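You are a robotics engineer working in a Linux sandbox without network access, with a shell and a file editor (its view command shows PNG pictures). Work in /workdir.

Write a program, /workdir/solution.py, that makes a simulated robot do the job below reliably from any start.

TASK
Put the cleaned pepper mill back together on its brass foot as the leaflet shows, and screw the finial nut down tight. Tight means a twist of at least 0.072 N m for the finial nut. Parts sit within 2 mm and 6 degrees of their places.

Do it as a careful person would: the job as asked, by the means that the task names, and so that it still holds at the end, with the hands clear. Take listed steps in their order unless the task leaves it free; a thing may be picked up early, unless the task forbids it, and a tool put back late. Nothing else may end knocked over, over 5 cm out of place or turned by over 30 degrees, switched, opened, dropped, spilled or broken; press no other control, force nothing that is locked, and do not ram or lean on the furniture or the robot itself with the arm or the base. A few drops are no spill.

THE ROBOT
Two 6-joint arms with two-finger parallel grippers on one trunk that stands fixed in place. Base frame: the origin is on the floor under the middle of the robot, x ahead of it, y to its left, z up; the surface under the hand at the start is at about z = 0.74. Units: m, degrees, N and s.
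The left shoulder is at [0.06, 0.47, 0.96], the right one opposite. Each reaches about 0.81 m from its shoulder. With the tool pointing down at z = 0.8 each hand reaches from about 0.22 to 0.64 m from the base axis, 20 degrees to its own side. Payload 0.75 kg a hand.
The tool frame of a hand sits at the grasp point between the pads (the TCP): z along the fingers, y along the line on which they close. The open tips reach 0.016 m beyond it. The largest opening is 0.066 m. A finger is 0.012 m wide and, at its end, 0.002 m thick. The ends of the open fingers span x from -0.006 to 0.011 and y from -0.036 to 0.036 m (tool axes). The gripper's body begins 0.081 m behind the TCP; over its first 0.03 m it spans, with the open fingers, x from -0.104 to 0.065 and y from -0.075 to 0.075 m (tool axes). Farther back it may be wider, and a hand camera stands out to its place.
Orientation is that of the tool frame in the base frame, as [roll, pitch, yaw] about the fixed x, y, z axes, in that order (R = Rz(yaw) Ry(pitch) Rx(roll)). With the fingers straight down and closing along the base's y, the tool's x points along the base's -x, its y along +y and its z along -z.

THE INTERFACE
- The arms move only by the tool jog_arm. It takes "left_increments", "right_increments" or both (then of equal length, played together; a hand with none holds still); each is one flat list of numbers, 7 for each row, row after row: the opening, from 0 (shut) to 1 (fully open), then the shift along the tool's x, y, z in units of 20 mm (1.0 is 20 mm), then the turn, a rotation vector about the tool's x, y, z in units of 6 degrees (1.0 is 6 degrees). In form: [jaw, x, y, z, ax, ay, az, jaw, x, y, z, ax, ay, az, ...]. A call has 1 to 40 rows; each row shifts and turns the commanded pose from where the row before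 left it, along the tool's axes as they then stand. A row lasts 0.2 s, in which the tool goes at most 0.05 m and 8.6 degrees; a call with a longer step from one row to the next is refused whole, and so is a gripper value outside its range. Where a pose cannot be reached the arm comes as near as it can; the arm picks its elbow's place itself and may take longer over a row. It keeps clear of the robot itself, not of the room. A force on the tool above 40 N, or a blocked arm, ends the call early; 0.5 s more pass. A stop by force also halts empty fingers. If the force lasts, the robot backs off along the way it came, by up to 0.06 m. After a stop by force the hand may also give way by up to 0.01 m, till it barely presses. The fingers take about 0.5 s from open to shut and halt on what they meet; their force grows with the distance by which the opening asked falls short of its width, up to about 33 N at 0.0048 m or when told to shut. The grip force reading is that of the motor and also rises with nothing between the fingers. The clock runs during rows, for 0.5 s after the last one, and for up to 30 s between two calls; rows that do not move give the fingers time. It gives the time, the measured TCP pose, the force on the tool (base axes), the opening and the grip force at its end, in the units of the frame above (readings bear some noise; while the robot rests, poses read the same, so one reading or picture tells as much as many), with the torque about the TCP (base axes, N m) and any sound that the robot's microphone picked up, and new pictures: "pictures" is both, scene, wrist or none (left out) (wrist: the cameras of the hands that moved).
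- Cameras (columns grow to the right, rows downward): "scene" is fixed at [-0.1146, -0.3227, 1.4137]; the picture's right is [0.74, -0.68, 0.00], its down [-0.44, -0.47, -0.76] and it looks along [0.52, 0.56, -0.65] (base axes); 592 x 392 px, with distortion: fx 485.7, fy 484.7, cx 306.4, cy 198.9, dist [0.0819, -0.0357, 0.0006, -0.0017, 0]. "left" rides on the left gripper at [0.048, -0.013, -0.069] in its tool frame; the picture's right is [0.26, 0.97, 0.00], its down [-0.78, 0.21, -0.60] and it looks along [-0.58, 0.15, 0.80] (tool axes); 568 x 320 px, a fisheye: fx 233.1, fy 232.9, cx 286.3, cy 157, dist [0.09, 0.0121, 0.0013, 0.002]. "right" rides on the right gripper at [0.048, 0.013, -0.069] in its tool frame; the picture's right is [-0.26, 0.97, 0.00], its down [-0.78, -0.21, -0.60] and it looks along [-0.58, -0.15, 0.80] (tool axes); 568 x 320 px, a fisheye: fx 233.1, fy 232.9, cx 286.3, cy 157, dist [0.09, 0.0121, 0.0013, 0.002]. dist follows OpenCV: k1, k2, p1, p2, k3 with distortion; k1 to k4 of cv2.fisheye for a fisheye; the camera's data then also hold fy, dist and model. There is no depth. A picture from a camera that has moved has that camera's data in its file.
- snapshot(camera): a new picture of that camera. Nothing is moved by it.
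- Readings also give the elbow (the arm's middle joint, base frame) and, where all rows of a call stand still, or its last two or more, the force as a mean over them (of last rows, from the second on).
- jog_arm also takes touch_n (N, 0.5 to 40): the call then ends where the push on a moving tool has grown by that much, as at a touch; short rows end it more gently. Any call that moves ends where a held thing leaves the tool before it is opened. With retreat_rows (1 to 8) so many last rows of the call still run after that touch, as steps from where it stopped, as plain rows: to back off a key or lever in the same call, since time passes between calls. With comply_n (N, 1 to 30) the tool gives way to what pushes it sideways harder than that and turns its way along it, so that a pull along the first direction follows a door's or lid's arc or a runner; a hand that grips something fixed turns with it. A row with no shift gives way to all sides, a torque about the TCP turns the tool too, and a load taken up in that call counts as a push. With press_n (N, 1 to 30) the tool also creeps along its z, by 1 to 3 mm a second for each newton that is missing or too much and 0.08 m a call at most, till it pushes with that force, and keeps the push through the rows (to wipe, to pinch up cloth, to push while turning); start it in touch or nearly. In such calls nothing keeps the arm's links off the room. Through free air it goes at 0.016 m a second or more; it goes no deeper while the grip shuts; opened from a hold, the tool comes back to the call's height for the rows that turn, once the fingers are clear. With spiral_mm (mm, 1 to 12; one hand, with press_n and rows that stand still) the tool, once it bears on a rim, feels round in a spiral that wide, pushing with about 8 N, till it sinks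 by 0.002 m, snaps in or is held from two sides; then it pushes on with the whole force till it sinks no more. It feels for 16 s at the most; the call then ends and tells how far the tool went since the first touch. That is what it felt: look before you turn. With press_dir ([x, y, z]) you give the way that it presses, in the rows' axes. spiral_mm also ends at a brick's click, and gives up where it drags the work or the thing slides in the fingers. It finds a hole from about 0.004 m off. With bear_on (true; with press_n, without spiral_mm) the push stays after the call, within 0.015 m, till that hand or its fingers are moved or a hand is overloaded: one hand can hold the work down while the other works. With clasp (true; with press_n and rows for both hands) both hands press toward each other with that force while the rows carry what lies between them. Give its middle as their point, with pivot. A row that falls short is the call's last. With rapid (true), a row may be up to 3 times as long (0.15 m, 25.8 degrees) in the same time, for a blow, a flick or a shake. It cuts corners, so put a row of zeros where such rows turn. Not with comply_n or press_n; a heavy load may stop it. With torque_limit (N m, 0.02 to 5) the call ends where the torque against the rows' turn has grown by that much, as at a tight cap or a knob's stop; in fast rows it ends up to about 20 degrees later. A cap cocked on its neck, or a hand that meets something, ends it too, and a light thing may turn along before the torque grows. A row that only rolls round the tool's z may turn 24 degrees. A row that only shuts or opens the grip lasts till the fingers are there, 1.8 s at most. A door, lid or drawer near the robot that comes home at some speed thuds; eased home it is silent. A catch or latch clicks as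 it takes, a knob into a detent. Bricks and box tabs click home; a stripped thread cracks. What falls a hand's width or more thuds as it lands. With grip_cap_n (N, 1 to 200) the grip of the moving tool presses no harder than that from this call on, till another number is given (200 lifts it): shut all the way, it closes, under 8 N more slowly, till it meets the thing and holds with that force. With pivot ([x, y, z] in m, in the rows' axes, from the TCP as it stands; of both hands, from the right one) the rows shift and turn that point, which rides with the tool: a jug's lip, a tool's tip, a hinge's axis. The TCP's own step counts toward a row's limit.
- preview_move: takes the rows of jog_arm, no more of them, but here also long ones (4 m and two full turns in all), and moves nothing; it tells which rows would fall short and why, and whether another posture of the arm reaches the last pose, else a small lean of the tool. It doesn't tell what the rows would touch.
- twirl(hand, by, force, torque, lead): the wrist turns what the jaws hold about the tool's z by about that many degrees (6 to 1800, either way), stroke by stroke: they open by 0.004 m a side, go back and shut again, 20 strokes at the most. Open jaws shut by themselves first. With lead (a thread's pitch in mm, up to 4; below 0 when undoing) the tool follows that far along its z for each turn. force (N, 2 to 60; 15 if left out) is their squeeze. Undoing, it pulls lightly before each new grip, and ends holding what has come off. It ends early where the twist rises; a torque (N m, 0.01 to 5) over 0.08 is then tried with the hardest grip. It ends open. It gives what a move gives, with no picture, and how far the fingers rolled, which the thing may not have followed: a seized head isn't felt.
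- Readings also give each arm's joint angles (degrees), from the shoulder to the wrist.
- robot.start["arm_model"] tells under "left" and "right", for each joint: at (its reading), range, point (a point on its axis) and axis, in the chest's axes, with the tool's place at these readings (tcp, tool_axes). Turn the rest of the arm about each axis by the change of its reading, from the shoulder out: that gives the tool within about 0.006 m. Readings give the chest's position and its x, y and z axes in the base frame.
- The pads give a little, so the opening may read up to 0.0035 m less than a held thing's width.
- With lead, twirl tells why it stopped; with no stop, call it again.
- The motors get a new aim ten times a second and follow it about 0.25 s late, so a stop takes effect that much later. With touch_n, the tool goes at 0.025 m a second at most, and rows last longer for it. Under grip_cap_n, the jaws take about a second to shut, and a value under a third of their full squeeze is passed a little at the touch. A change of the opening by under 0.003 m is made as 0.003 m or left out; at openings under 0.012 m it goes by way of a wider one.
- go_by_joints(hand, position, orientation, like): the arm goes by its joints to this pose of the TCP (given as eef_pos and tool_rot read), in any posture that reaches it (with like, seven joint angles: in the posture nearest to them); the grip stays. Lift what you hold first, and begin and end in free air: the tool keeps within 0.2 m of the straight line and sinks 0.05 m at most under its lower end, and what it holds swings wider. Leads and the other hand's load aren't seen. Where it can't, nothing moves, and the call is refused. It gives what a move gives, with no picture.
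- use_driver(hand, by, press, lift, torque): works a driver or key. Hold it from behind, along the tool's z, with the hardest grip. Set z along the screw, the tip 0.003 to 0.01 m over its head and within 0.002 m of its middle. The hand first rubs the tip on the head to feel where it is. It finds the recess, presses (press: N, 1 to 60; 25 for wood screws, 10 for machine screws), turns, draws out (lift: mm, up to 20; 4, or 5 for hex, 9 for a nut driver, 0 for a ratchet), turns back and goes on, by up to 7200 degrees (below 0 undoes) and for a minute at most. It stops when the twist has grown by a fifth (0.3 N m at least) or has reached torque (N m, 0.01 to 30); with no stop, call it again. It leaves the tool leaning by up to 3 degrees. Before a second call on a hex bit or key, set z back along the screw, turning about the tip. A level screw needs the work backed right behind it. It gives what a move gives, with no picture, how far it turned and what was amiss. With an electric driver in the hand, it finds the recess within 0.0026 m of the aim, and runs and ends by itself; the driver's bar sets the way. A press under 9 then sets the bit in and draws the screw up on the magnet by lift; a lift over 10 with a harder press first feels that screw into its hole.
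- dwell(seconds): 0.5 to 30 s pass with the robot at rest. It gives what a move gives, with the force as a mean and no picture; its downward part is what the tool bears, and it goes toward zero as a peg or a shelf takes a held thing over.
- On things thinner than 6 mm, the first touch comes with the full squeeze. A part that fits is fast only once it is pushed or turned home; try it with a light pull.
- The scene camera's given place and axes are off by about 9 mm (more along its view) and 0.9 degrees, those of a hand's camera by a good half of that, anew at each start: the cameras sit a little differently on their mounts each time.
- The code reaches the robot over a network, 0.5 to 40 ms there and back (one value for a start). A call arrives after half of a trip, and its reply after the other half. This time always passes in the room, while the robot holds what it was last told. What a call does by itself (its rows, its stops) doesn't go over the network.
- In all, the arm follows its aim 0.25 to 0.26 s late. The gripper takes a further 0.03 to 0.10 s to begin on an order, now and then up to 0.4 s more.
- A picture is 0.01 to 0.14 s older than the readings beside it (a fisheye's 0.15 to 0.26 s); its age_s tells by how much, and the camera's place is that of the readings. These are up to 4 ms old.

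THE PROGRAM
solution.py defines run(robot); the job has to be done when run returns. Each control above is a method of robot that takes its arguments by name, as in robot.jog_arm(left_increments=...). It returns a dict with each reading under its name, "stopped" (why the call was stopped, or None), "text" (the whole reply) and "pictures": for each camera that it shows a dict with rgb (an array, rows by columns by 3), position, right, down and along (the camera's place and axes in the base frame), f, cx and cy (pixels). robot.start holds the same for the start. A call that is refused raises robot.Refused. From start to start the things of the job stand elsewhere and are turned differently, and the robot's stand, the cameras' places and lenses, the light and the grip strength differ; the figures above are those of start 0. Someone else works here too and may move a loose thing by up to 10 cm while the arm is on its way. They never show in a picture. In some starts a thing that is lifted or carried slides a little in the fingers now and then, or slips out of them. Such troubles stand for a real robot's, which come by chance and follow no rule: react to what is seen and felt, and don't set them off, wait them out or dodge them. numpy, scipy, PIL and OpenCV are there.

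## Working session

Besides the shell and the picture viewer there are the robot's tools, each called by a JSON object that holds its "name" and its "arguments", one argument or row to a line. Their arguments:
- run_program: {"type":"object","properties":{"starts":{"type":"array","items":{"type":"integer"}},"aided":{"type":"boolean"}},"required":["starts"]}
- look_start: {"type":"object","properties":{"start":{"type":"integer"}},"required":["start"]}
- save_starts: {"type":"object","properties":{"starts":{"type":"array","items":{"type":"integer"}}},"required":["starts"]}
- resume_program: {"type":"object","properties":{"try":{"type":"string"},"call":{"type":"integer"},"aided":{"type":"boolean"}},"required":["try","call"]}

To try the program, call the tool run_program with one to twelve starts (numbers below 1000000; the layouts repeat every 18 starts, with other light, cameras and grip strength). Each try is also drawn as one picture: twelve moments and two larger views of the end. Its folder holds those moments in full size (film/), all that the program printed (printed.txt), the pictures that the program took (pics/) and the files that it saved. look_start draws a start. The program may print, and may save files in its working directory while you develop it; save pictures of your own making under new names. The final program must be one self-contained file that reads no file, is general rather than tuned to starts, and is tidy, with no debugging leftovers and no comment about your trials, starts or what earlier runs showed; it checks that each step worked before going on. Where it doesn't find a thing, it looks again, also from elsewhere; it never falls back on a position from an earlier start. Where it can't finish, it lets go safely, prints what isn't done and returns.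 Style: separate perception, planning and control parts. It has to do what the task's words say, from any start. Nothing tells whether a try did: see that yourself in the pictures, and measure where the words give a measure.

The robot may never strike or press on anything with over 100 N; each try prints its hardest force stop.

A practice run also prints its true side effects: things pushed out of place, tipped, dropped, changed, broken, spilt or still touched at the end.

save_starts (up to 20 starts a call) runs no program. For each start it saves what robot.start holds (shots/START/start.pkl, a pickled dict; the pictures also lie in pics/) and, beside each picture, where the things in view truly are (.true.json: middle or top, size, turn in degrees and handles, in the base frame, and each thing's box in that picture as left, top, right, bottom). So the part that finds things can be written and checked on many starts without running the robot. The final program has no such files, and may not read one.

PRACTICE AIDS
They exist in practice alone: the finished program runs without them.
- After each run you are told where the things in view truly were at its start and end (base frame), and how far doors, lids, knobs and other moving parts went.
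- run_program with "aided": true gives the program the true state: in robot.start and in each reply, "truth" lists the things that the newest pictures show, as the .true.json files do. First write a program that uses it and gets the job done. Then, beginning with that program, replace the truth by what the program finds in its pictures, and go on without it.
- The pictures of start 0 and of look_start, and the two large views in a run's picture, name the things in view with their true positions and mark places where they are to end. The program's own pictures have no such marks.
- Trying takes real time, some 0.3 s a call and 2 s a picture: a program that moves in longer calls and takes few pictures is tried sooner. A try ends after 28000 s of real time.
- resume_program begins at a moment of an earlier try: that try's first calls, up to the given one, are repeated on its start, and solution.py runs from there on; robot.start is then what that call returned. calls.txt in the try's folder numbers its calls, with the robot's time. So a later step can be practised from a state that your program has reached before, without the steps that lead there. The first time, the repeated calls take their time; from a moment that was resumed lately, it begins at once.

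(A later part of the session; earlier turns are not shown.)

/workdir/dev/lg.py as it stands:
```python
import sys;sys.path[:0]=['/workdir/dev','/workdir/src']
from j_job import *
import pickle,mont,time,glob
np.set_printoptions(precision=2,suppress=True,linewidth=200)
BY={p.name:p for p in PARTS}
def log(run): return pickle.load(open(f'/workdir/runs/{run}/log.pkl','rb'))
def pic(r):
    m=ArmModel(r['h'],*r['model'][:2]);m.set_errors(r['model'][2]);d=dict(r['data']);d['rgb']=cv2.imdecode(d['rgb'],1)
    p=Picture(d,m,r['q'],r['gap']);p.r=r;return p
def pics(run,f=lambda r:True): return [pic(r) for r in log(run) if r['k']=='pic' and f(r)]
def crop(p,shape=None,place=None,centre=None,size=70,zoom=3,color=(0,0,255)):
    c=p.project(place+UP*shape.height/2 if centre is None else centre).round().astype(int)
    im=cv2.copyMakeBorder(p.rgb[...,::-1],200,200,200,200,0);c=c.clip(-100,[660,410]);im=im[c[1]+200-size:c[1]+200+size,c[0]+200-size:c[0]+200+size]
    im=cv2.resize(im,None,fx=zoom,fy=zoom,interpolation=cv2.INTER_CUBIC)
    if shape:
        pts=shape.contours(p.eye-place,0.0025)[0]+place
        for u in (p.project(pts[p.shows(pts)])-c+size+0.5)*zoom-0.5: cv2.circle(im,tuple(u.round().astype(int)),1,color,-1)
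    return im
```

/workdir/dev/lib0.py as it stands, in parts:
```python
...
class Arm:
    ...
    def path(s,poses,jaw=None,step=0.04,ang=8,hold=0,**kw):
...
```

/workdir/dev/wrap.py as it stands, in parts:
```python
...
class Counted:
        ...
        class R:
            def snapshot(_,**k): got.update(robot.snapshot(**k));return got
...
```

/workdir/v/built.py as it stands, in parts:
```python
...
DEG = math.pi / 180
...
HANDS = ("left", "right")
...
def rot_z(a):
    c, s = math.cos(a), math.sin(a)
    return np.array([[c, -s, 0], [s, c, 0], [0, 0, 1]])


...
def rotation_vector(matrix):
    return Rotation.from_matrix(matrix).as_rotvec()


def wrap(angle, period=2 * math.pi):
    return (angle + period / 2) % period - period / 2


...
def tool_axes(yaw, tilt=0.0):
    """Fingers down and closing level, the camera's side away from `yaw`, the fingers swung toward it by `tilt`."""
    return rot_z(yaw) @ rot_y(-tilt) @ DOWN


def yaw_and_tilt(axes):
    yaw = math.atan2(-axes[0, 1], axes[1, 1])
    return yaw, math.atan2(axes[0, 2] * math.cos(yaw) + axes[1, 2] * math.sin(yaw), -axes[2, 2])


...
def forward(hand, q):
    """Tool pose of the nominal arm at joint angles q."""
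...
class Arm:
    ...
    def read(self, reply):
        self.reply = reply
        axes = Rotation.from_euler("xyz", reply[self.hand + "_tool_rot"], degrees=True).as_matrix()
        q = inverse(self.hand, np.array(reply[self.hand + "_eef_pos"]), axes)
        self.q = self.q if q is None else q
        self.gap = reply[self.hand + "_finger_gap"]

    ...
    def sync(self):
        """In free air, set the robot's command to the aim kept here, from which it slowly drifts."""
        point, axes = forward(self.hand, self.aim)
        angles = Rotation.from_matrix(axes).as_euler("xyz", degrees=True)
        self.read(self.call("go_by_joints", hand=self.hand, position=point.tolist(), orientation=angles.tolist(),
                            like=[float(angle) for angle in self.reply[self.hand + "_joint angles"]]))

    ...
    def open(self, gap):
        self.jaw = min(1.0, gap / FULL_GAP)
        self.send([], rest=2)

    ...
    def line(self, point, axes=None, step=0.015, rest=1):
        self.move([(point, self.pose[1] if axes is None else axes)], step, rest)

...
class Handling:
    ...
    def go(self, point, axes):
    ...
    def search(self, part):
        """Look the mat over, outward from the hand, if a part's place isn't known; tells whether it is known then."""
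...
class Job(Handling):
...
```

```bash
cd /workdir && for f in dev/k8.py dev/k9.py dev/k10.py dev/k11.py; do echo "== $f"; cut -c1-260 $f; done; grep -l preview_move dev/*.py; cat runs/066_start65/trace.txt; cat runs/069_start70/calls.txt | cut -c1-150 | sed -n '160,191p'; ls runs/069_start70/pics | tail -30
```

```text
== dev/k8.py
import sys;sys.path.insert(0,'/workdir/dev')
from ed import sub
# ---- nut
sub('h_arm.py',('''    def roll(self, angle, step=14 * DEG, **options):
        """Roll the wrist to this angle while the arm keeps its push; tells whether a torque limit has stopped it."""
        turn = angle - self.aim[5]
        self.ways[5] = np.sign(turn)
        try:
            self.send(np.linspace(self.aim, self.aim + turn * ROLL, math.ceil(abs(turn) / step) + 1)[1:], **options)
''','''    def roll(self, angle, step=14 * DEG, spot=None, **options):
        """Roll the wrist to this angle while the arm keeps its push; tells whether a torque limit has stopped it.

        spot: a spot of the tool, off its axis, that is to stay where it is
        """
        turn = angle - self.aim[5]
        self.ways[5] = np.sign(turn)
        path = np.linspace(self.q, self.q + turn * ROLL, math.ceil(abs(turn) / step) + 1)[1:]
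        if spot is not None:
            path = [self.steered(q, self.place_of(spot), spot) for q in path]
        try:
            self.send([self.aim + (q - self.q) for q in path], **options)
'''))
sub('j_job.py',
('''    PULL = 50                       # degrees by which the wrist rolls with one grip once the nut is on its seat
    TIP_DRAG = 0.12                 # N m, the most that the fingertips take up as they rub on the head
''','''    PULL = 45                       # degrees by which the wrist rolls with one grip once the nut is on its seat
    TIP_DRAG = 0.09                 # N m, what the fingertips take up as they rub on the head
    # The nut's underside in tool axes: near the wrist's axis for running it down, on the pads' middle for the pulls.
    RUNNING_SPOT, PULLING_SPOT = np.array([(0.7, 0, 0), (4.5, 0, 0)]) * MM + UP * FINGER_END + NUT.grip
'''),
('''        spot = np.array([0.7 * MM, 0, FINGER_END + NUT.grip[2]])
        point, axes = self.planner.threading(arm.hand, NUT, spot, [self.STROKE])
''','''        point, axes = self.planner.threading(arm.hand, NUT, self.RUNNING_SPOT, [self.STROKE])
'''),
('''            place = at_height(place, TABLE + max(NUT.seat, NUT_RESTS - PITCH * self.turns))
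''','''            spot = self.PULLING_SPOT if self.snug else self.RUNNING_SPOT
            place = at_height(place, TABLE + max(NUT.seat, NUT_RESTS - PITCH * self.turns))
'''),
('''            place = arm.place_of(spot)
            scene.renew(FOOT, place)
''','''            place = (fit.place + arm.place_of(spot)) / 2       # the mill follows the hand only in part
            scene.renew(FOOT, place)
'''),
("arm.roll(end, 2 * DEG, torque_limit=limit + self.TIP_DRAG)","arm.roll(end, 2 * DEG, spot, torque_limit=limit + self.TIP_DRAG)"))
# ---- under the trunk
sub('g_planning.py',
('''TRUNK = 0.178                   # x of the robot's front, which overhangs the table
''','''TRUNK = 0.178                   # x of the robot's front, which overhangs the table
TRUNK_LEVELS = 0.772, 0.804, 0.836
'''),
('''def upright_tilt(fallen, axes):''','''def retreat(point, axes):
    """The direction in which a tool leaves a pose: up, or back along its fingers if they point in under the trunk."""
    x, _, z = point + axes[:, 2] * FINGER_END
    return -axes[:, 2] if x < TRUNK + 0.02 and z < TRUNK_LEVELS[0] and axes[0, 2] < -0.5 else UP


def upright_tilt(fallen, axes):'''),
('def obstacles(self, without=None, mill=None, built=None):','def obstacles(self, without=None, mill=None, built=None, trunk=TRUNK):'),
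('grid([TRUNK], np.arange(-0.5, 0.6, 0.012), [0.772, 0.804, 0.836])','grid([trunk], np.arange(-0.5, 0.6, 0.012), TRUNK_LEVELS)'),
('''        """Corners of the way straight up by `clear` and on to the travelling height; None if it is out of reach."""
        corners = [point, point + UP * clear]
''','''        """Corners of the way back by `clear` and on to the travelling height; None if it is out of reach."""
        corners = [point, point + retreat(point, axes) * clear]
'''),
('''        """Corners of a way up from wherever the tool has stopped."""
''','''        """Corners of a way up from wherever the tool has stopped."""
        if retreat(point, axes) is not UP:
            point = point + retreat(point, axes) * 0.05
            return [point, *self.way_out(hand, point, axes)]
'''),
('''        """A stance that gets a part out of an awkward place."""
        for play in (PLAY, PLAY / 2):
            stance = self.grasp(part, self.scene.place(part), HANDS, TILTS, play=play)
''','''        """A stance that gets a part out of an awkward place; at need, the robot's own guard keeps it off the trunk."""
        for (trunk, tilts), play in itertools.product([(TRUNK, TILTS), (TRUNK - 0.014, [50])], [PLAY, PLAY / 2]):
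            stance = self.grasp(part, self.scene.place(part), HANDS, tilts, self.obstacles(part, trunk=trunk), play)
'''))
sub('i_handling.py',
('''        self.go(stance.point + UP * 0.05, axes)
        place = self.sight(part, stance.point + axes @ stance.spot)
        arm.line(place + UP * 0.014 - axes @ stance.spot, axes, step=0.012, rest=2)
        place = self.sight(part, place)
        self.scene.doubt(part)
''','''        back = retreat(stance.point, axes)
        self.go(stance.point + back * 0.05, axes)
        place = self.sight(part, stance.point + axes @ stance.spot)
        arm.line(place + back * 0.014 - axes @ stance.spot, axes, step=0.012, rest=2)
        place = self.sight(part, place)
        self.scene.doubt(part)
        if back is not UP:
            arm.line(place + UP * 2 * MM - axes @ stance.spot, axes, step=0.004)
'''),
('''        out = np.array([max(0, TRUNK + 6 * MM + self.scene.body(part).radius - place[0]), 0, 0])
        arm.move([(point + out + UP * 5 * MM, axes), (point + out + UP * height, axes)], step=0.01)
''','''        out = np.array([max(0, TRUNK + 6 * MM + body.radius - place[0]), 0, 0])
        rise = max(5 * MM, min(out[0] / 2, TRUNK_LEVELS[0] - TABLE - body.height))
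        arm.move([(point + out + UP * rise, axes), (point + out + UP * height, axes)], step=0.01)
'''),
('''        arm = self.arm
        point, axes = arm.pose
        spot = axes.T @ (locate(arm.picture(), self.scene.body(part).shape, place, 3 * MM).place - point)
''','''        arm, body = self.arm, self.scene.body(part)
        point, axes = arm.pose
        spot = axes.T @ (locate(arm.picture(), body.shape, place, 3 * MM).place - point)
'''))
== dev/k9.py
from k6 import *
import glob
G,job=get(glob.glob('/workdir/runs/061_start65/state_fit1_*')[0]);globals().update({k:v for k,v in G.items() if k!='__name__'})
sc,pl=job.scene,job.planner;cone=PARTS[1]
def show(s): return '%s %s room %.1f gap %.0f %s'%(s.hand,np.degrees(yaw_and_tilt(s.axes)).round(),s.room*1e3,s.gap*1e3,retreat(s.point,s.axes).round(1))
for x in (0.21,0.2,0.195,0.19,0.185,0.18,0.175,0.171,0.167,0.163,0.15,0.13):
    sc.renew(cone,np.array([x,0.217,TABLE]));t=time.time();keep=dict(sc.marks);print(x,end=' ')
    try:
        for _ in range(4):
            s=pl.any_grasp(cone)
            if s: print(show(s),'->',pl.handover(cone,s).point[:2],end=' ');break
            o,so=pl.hindrance(cone);del sc.marks[o];h=pl.handover(o,so,True);sc.renew(o,h.point+h.axes@h.spot);print('[move',o.name,sc.place(o)[:2],']',end=' ')
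    except Trouble as e: print(e,end=' ')
    print('%.1fs'%(time.time()-t));sc.marks=keep
== dev/k10.py
import numpy as np
def main(G,job):
    arm=job.arm=job.arms['left'];robot=arm.robot;robot.n=55
    arm.read(robot.start);arm.aim=arm.q+arm.lag(arm.q)[0];arm.ways=np.zeros(6);arm.sync();job.look()
    P=G['PARTS'];job.TRIES=3;job.scene.marks.pop(P[1],None);old=G['TRUNK']
    for part in (P[2],P[3]):
        G['TRUNK']=job.scene.place(part)[0]-0.003;G['Planner'].obstacles.__defaults__=(None,None,None,G['TRUNK'])
        try:
            s=job.get_at(part);job.take(part,s);print(part.name,'held',job.scene.held.name,job.arm.gap,np.degrees(G['yaw_and_tilt'](s.axes)))
        except G['Trouble'] as e: print(part.name,e);job.recover()
        G['TRUNK']=old;G['Planner'].obstacles.__defaults__=(None,None,None,old)
        if job.scene.held is part:
            job.insist(job.fetch,part);print('fetched',job.scene.held.name,job.hold.hand)
        job.set_aside()
    job.park()
== dev/k11.py
from lg import *
run=sys.argv[1];L=log(run);ims=[];on=False
for e in L:
    if e['t']<float(sys.argv[2]): continue
    if e['k']=='move':
        p,R=e['pose'];print('%.0f %3d %-32s'%(e['t'],e['n'],e['w'][-32:]),'tip',(p+R@[0.0086,0,0.016])*1e3,np.degrees(yaw_and_tilt(R)),'gap %.1f'%(e['gap']*1e3),e['f'])
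    else:
        m=e['marks'].get('cone burr');print('   pic',e['w'][-30:],m if m is None else m*1e3,e['truth'].get('cone burr',{}).get('centre'),e['fallen'])
        p=pic(e);im=cv2.resize(p.rgb[...,::-1],None,fx=1.3,fy=1.3)
        if m is not None:
            for u in p.project(PARTS[1].shape.contours(p.eye-m,0.0025)[0]+m): cv2.circle(im,tuple(((u+.5)*1.3-.5).round().astype(int).tolist()),1,(0,0,255),-1)
        ims.append(im)
ims=ims[-6:];ims+=[ims[0]*0]*(len(ims)%2)
cv2.imwrite('v/s65.png',np.vstack([np.hstack(ims[i:i+2]) for i in range(0,len(ims),2)]))
77 # take cone burr left yaw 180 tilt 0 room 17 at [23. 17.]
81 Trying again, since the cone burr is not where it was.
97 # examine cone burr
102 # take cone burr left yaw -171 tilt 50 room 2 at [17. 22.]
113 Trying again, since the left arm stopped: out of reach.
121 # examine cone burr
126 # take drive plate left yaw -25 tilt -30 room 6 at [22. 24.]
148 # set_down left yaw -6 tilt -30 room 34 at [38. 44.]
162 # take cone burr left yaw 174 tilt 50 room 5 at [17. 22.]
160 214.0 s jog_arm
161 214.9 s jog_arm
162 215.7 s go_by_joints
163 215.7 s snapshot
164 219.0 s jog_arm
165 220.0 s jog_arm
166 220.9 s jog_arm
167 221.6 s go_by_joints
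168 221.6 s snapshot
169 224.9 s jog_arm
170 225.8 s jog_arm
171 226.8 s jog_arm
172 227.5 s go_by_joints
173 227.5 s snapshot
174 230.8 s jog_arm
175 231.7 s jog_arm
176 232.7 s jog_arm
177 233.4 s go_by_joints
178 233.4 s snapshot
179 236.7 s jog_arm
180 237.6 s jog_arm
181 238.5 s jog_arm
182 239.2 s go_by_joints
183 239.3 s snapshot
184 242.4 s jog_arm
185 243.4 s jog_arm
186 244.3 s jog_arm
187 245.0 s go_by_joints
188 245.1 s snapshot
189 251.5 s jog_arm
190 252.2 s go_by_joints
191 253.4 s jog_arm
132_left.json
132_left.png
134_left.json
134_left.png
139_left.json
139_left.png
145_left.json
145_left.png
147_left.json
147_left.png
165_left.json
165_left.png
173_right.json
173_right.png
179_right.json
179_right.png
185_right.json
185_right.png
190_right.json
190_right.png
196_right.json
196_right.png
201_right.json
201_right.png
207_right.json
207_right.png
212_right.json
212_right.png
218_right.json
218_right.png
```

```bash
cd /workdir && cat > dev/m1.py <<'E'
import numpy as np,re,math
def main(G,robot):
    globals().update({k:v for k,v in G.items() if k not in('main','print','__name__')})
    job=Job(robot);arm=job.arms['left'];arm.sync()
    def axes_of(tilt,roll,yaw=180): return tool_axes(yaw*DEG,tilt*DEG)@rot_z(roll*DEG)
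    arm.line(np.array([0.33,0.3,1.0]),tool_axes(-60*DEG));arm.line(np.array([0.30,0.2,0.97]),tool_axes(-120*DEG));arm.line(np.array([0.27,0.15,0.93]),tool_axes(180*DEG,30*DEG));arm.sync()
    p0,R0=forward('left',arm.aim);first=True
    def probe(R,z,gap,x0=0.215):
        nonlocal first
        tip=np.array([x0,0.15,z]);p=tip-R@[0.004,0,0.016]
        rows=[gap/0.066,*(R0.T@(p-p0)/0.02),*(rotation_vector(R0.T@R)/(6*DEG))]
        for i in range(39): rows+=[gap/0.066,*(R.T@[-0.002,0,0]/0.02),0,0,0]
        r=robot.preview_move(left_increments=[float(v) for v in rows])
        if first: print(r['text']);first=False
        m=re.search(r'rows? (\d+)',r['text'])
        return '%.0f%s'%(x0*1e3-2*(int(m.group(1))-2),'' if 'body' in r['text'] else '?') if m else '--'
    for z in (0.745,0.76):
      for gap in (0.03,0.0):
        print('z',z,'gap',gap)
        for roll in (0,30,60,90,-30,-60,-90,180):
            print(' roll',roll,[ (t,probe(axes_of(t,roll),z,gap)) for t in (0,20,35,50,60,70)],flush=True)
E
cat > solution.py <<'E'
import sys;sys.path.insert(0,'/workdir/dev')
import wrap,m1
def run(robot): wrap.go('/workdir/v/built.py',robot,m1.main)
E
python - <<'E'
import json
print(open('/workdir/runs/069_start70/pics/218_right.json').read()[:600])
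E
python dev/k11.py 066_start65 160 | tail -30
```

```text
{"position": [0.259, 0.0485, 1.0409], "right": [-0.2602, -0.9655, -0.01], "down": [-0.7895, 0.2069, 0.5778], "along": [-0.5558, 0.1582, -0.8162], "f": 233.1, "cx": 286.3, "cy": 157.0, "fy": 232.9, "dist": [0.09, 0.0121, 0.0013, 0.002], "model": "fisheye", "age_s": 0.195}
162 115 h/get_at/set_aside/set_down/line tip [364.24 439.95 798.74] [ -5.59 -29.98] gap 34.7 [-1.2, -0.7, -5.4]
   pic get_at/set_aside/set_down/look [172.05 216.46 740.  ] None {}
170 117 fetch/take                       tip [205.93 213.01 941.97] [173.83  49.84] gap 38.7 [-6.1, 5.9, -0.8]
173 119 fetch/take                       tip [205.36 213.18 775.41] [173.71  49.78] gap 38.7 [-5.0, 4.8, 4.5]
   pic fetch/take/sight/look [172.05 216.46 740.  ] [0.178, 0.217, 0.749] {}
175 121 fetch/take/line                  tip [182.67 215.69 752.97] [173.97  49.63] gap 38.7 [2.6, -0.8, 2.7]
   pic fetch/take/sight/look [175.55 215.85 740.  ] [0.178, 0.217, 0.749] {}
176 123 fetch/take/line                  tip [179.31 216.67 748.94] [174.03  49.71] gap 38.7 [2.9, -0.8, 2.6]
177 124 fetch/take/close_on/trim         tip [179.2  216.77 748.94] [174.03  49.71] gap 38.7 [2.8, -1.0, 3.4]
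```

{"name": "resume_program", "arguments": {
  "try": "069_start70",
  "call": 191,
  "aided": true
}}

```text
start 70: the program ran to its end; ended at 253 s after 0 calls; force stops 0; side effects: none; picture: runs/070_start70/film.png
truly, at the start (base frame, m): mill foot middle [0.296, 0.292, 0.807], turned 155.0 degrees; cone burr middle [0.219, 0.223, 0.749], turned 89.0 degrees; ring burr middle [0.344, 0.15, 0.747], turned -90.0 degrees; spring middle [0.217, 0.06, 0.748], turned 144.0 degrees; shaft guide middle [0.221, -0.033, 0.744], turned 74.0 degrees; tall barrel middle [0.279, 0.133, 0.764], turned 100.0 degrees; brass band middle [0.301, -0.163, 0.746], turned 91.0 degrees; short barrel middle [0.395, -0.102, 0.754], turned 176.0 degrees; drive plate middle [0.388, -0.256, 0.746], turned -105.0 degrees; mill head middle [0.423, 0.224, 0.756], turned 178.0 degrees; finial nut middle [0.431, 0.042, 0.75], turned 151.0 degrees; pepper mill leaflet middle [0.574, 0.04, 0.873], turned -90.0 degrees
truly, at the end (base frame, m): mill foot middle [0.319, 0.01, 0.807], turned 118.0 degrees; cone burr middle [0.319, 0.011, 0.76], turned -153.0 degrees; ring burr middle [0.319, 0.01, 0.759], turned -162.0 degrees; shaft guide middle [0.221, -0.033, 0.744], turned 74.0 degrees; tall barrel middle [0.279, 0.133, 0.764], turned 100.0 degrees; brass band middle [0.301, -0.163, 0.746], turned 91.0 degrees; short barrel middle [0.395, -0.102, 0.754], turned 176.0 degrees; drive plate middle [0.388, -0.256, 0.746], turned -105.0 degrees; mill head middle [0.423, 0.224, 0.756], turned 178.0 degrees; finial nut middle [0.431, 0.042, 0.75], turned 151.0 degrees; blue napkin middle [0.3, -0.511, 0.759], its own corners [[0.216, -0.513, 0.75], [0.294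, -0.619, 0.742], [0.342, -0.412, 0.76], [0.27, -0.393, 0.743]], 21% lying open; folded orange t-shirt middle [0.262, 0.715, 0.771], turned -89.0 degrees; folded orange t-shirt middle [0.265, 0.719, 0.75], turned -91.0 degrees
ENDED KeyError('left') [('_init', 27), ('__init__', 1803), ('__init__', 1531), ('__init__', 1331)]
calls 0
```

```bash
cd /workdir && python - <<'E'
s=open('dev/m1.py').read()
s=s.replace("    job=Job(robot)","    robot.start=dict(robot.start,pictures={h:robot.snapshot(camera=h)['pictures'][h] for h in HANDS})\n    job=Job(robot)")
open('dev/m1.py','w').write(s)
E
```

```text
(no output)
```

{"name": "resume_program", "arguments": {
  "try": "069_start70",
  "call": 191,
  "aided": true
}}

```text
start 70: the program ran to its end; ended at 270 s after 199 calls; force stops 0; side effects: none; picture: runs/071_start70/film.png
truly, at the start (base frame, m): mill foot middle [0.296, 0.292, 0.807], turned 155.0 degrees; cone burr middle [0.219, 0.223, 0.749], turned 89.0 degrees; ring burr middle [0.344, 0.15, 0.747], turned -90.0 degrees; spring middle [0.217, 0.06, 0.748], turned 144.0 degrees; shaft guide middle [0.221, -0.033, 0.744], turned 74.0 degrees; tall barrel middle [0.279, 0.133, 0.764], turned 100.0 degrees; brass band middle [0.301, -0.163, 0.746], turned 91.0 degrees; short barrel middle [0.395, -0.102, 0.754], turned 176.0 degrees; drive plate middle [0.388, -0.256, 0.746], turned -105.0 degrees; mill head middle [0.423, 0.224, 0.756], turned 178.0 degrees; finial nut middle [0.431, 0.042, 0.75], turned 151.0 degrees; pepper mill leaflet middle [0.574, 0.04, 0.873], turned -90.0 degrees
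truly, at the end (base frame, m): mill foot middle [0.319, 0.01, 0.807], turned 118.0 degrees; cone burr middle [0.319, 0.011, 0.76], turned -153.0 degrees; ring burr middle [0.319, 0.01, 0.759], turned -162.0 degrees; shaft guide middle [0.221, -0.033, 0.744], turned 74.0 degrees; tall barrel middle [0.279, 0.133, 0.764], turned 100.0 degrees; brass band middle [0.301, -0.163, 0.746], turned 91.0 degrees; short barrel middle [0.395, -0.102, 0.754], turned 176.0 degrees; drive plate middle [0.388, -0.256, 0.746], turned -105.0 degrees; mill head middle [0.423, 0.224, 0.756], turned 178.0 degrees; finial nut middle [0.431, 0.042, 0.75], turned 151.0 degrees; blue napkin middle [0.3, -0.511, 0.759], its own corners [[0.216, -0.513, 0.75], [0.294, -0.619, 0.742], [0.342, -0.412, 0.76], [0.27, -0.393, 0.743]], 21% lying open; pepper mill leaflet middle [0.574, 0.04, 0.873], turned -90.0 degrees
(70, '179')]
 roll -60 [(0, '217'), (20, '217'), (35, '201'), (50, '197'), (60, '193'), (70, '189')]
 roll -90 [(0, '217'), (20, '213'), (35, '203'), (50, '199'), (60, '193'), (70, '189')]
 roll 180 [(0, '217?'), (20, '217?'), (35, '217?'), (50, '217?'), (60, '217?'), (70, '217?')]
z 0.745 gap 0.0
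 roll 0 [(0, '207'), (20, '183'), (35, '173'), (50, '167'), (60, '161'), (70, '155')]
 roll 30 [(0, '217'), (20, '205'), (35, '217?'), (50, '217?'), (60, '217?'), (70, '217?')]
 roll 60 [(0, '217'), (20, '217?'), (35, '217?'), (50, '217?'), (60, '217?'), (70, '217?')]
 roll 90 [(0, '217?'), (20, '217?'), (35, '217?'), (50, '217?'), (60, '217?'), (70, '217?')]
 roll -30 [(0, '217'), (20, '205'), (35, '193'), (50, '185'), (60, '183'), (70, '179')]
 roll -60 [(0, '217'), (20, '217'), (35, '201'), (50, '197'), (60, '193'), (70, '189')]
 roll -90 [(0, '217'), (20, '213'), (35, '203'), (50, '199'), (60, '193'), (70, '189')]
 roll 180 [(0, '217?'), (20, '217?'), (35, '217?'), (50, '217?'), (60, '217?'), (70, '217?')]
z 0.76 gap 0.03
 roll 0 [(0, '207'), (20, '183'), (35, '179'), (50, '175'), (60, '173'), (70, '173')]
 roll 30 [(0, '217'), (20, '205'), (35, '217?'), (50, '217?'), (60, '217?'), (70, '217?')]
 roll 60 [(0, '217'), (20, '217?'), (35, '217?'), (50, '217?'), (60, '217?'), (70, '217?')]
 roll 90 [(0, '217?'), (20, '217?'), (35, '217?'), (50, '217?'), (60, '217?'), (70, '217?')]
 roll -30 [(0, '217'), (20, '205'), (35, '195'), (50, '191'), (60, '187'), (70, '185')]
 roll -60 [(0, '217'), (20, '217'), (35, '203'), (50, '199'), (60, '193'), (70, '189')]
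 roll -90 [(0, '217'), (20, '213'), (35, '205'), (50, '199'), (60, '193'), (70, '189')]
 roll 180 [(0, '217?'), (20, '217?'), (35, '217?'), (50, '217?'), (60, '217?'), (70, '217?')]
z 0.76 gap 0.0
 roll 0 [(0, '207'), (20, '183'), (35, '179'), (50, '175'), (60, '173'), (70, '173')]
 roll 30 [(0, '217'), (20, '205'), (35, '217?'), (50, '217?'), (60, '217?'), (70, '217?')]
 roll 60 [(0, '217'), (20, '217?'), (35, '217?'), (50, '217?'), (60, '217?'), (70, '217?')]
 roll 90 [(0, '217?'), (20, '217?'), (35, '217?'), (50, '217?'), (60, '217?'), (70, '217?')]
 roll -30 [(0, '217'), (20, '205'), (35, '195'), (50, '191'), (60, '187'), (70, '185')]
 roll -60 [(0, '217'), (20, '217'), (35, '203'), (50, '199'), (60, '193'), (70, '189')]
 roll -90 [(0, '217'), (20, '213'), (35, '205'), (50, '199'), (60, '193'), (70, '189')]
 roll 180 [(0, '217?'), (20, '217?'), (35, '217?'), (50, '217?'), (60, '217?'), (70, '217?')]
calls 199
```

```bash
cd /workdir && cut -c1-900 runs/071_start70/printed.txt | head -16; cut -c1-200 runs/066_start65/printed.txt; python - <<'E'
import sys;sys.path.insert(0,'dev')
from lg import *
L=log('066_start65')
for e in L[-8:]:
    if e['k']=='move':
        p,R=forward(e['h'],e['aim']);p2,R2=forward(e['h'],e['q']);p3,R3=e['pose']
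        print(e['w'],'aim',(p+R@[.004,0,.016])*1e3,np.degrees(yaw_and_tilt(R)),'read',(p2+R2@[.004,0,.016])*1e3,np.degrees(yaw_and_tilt(R2)),'model',(p3+R3@[.004,0,.016])*1e3,np.degrees(yaw_and_tilt(R3)))
E
```

```text
z 0.745 gap 0.03
left hand would fall short: row 6, 7, 8, 9, 10, 11, 12, 13, 14, 15, 16, 17, 18, 19, 20, 21, 22, 23, 24, 25, 26, 27, 28, 29, 30, 31, 32, 33, 34, 35, 36, 37, 38, 39, 40 (row 6: the arm would meet the robot's body; short by 0.004 m and 0.0 degrees; no clear posture reaches the last pose from here)
 roll 0 [(0, '207'), (20, '183'), (35, '173'), (50, '167'), (60, '161'), (70, '155')]
 roll 30 [(0, '217'), (20, '205'), (35, '217?'), (50, '217?'), (60, '217?'), (70, '217?')]
 roll 60 [(0, '217'), (20, '217?'), (35, '217?'), (50, '217?'), (60, '217?'), (70, '217?')]
 roll 90 [(0, '217?'), (20, '217?'), (35, '217?'), (50, '217?'), (60, '217?'), (70, '217?')]
 roll -30 [(0, '217'), (20, '205'), (35, '193'), (50, '185'), (60, '183'), (70, '179')]
 roll -60 [(0, '217'), (20, '217'), (35, '201'), (50, '197'), (60, '193'), (70, '189')]
 roll -90 [(0, '217'), (20, '213'), (35, '203'), (50, '199'), (60, '193'), (70, '189')]
 roll 180 [(0, '217?'), (20, '217?'), (35, '217?'), (50, '217?'), (60, '217?'), (70, '217?')]
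z 0.745 gap 0.0
 roll 0 [(0, '207'), (20, '183'), (35, '173'), (50, '167'), (60, '161'), (70, '155')]
 roll 30 [(0, '217'), (20, '205'), (35, '217?'), (50, '217?'), (60, '217?'), (70, '217?')]
 roll 60 [(0, '217'), (20, '217?'), (35, '217?'), (50, '217?'), (60, '217?'), (70, '217?')]
 roll 90 [(0, '217?'), (20, '217?'), (35, '217?'), (50, '217?'), (60, '217?'), (70, '217?')]
 roll -30 [(0, '217'), (20, '205'), (35, '193'), (50, '185'), (60, '183'), (70, '179')]
Mark(place=array([0.2, 0.2, 0.7]))
81 Trying again, since the cone burr is not where it was.
  ! 113 fetch/take/line ["left hand out of reach, approached as far as the arm can: row 4 (row 4: the arm would meet the robot's body; s"]
113 Trying again, since the left arm stopped: out of reach.
  ! 177 fetch/take/close_on/trim ["left hand out of reach, approached as far as the arm can: row 1 (row 1: the arm would meet the robot's body; s"]
ENDED Trouble('the left arm stopped: out of reach') [('trim', 1498), ('follow', 1415), ('_send', 29), ('send', 1398)]
calls 124
fetch/take aim [208.57 207.08 941.24] [169.92  45.48] read [207.33 210.2  936.54] [170.52  46.2 ] model [202.98 213.31 945.48] [173.83  49.84]
fetch/take aim [210.25 210.24 774.39] [169.36  45.82] read [205.8  213.92 770.27] [169.02  46.41] model [202.41 213.5  778.92] [173.71  49.78]
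fetch/take/line aim [180.82 214.98 750.71] [168.64  46.42] read [182.9  217.21 748.06] [169.06  46.32] model [179.71 216.01 756.48] [173.97  49.63]
fetch/take/line aim [171.03 217.02 743.75] [168.57  46.46] read [179.48 218.32 744.07] [169.09  46.41] model [176.35 216.98 752.45] [174.03  49.71]
fetch/take/close_on/trim aim [182.62 215.09 748.13] [169.07  45.55] read [179.38 218.42 744.07] [169.09  46.41] model [176.25 217.08 752.45] [174.03  49.71]
```

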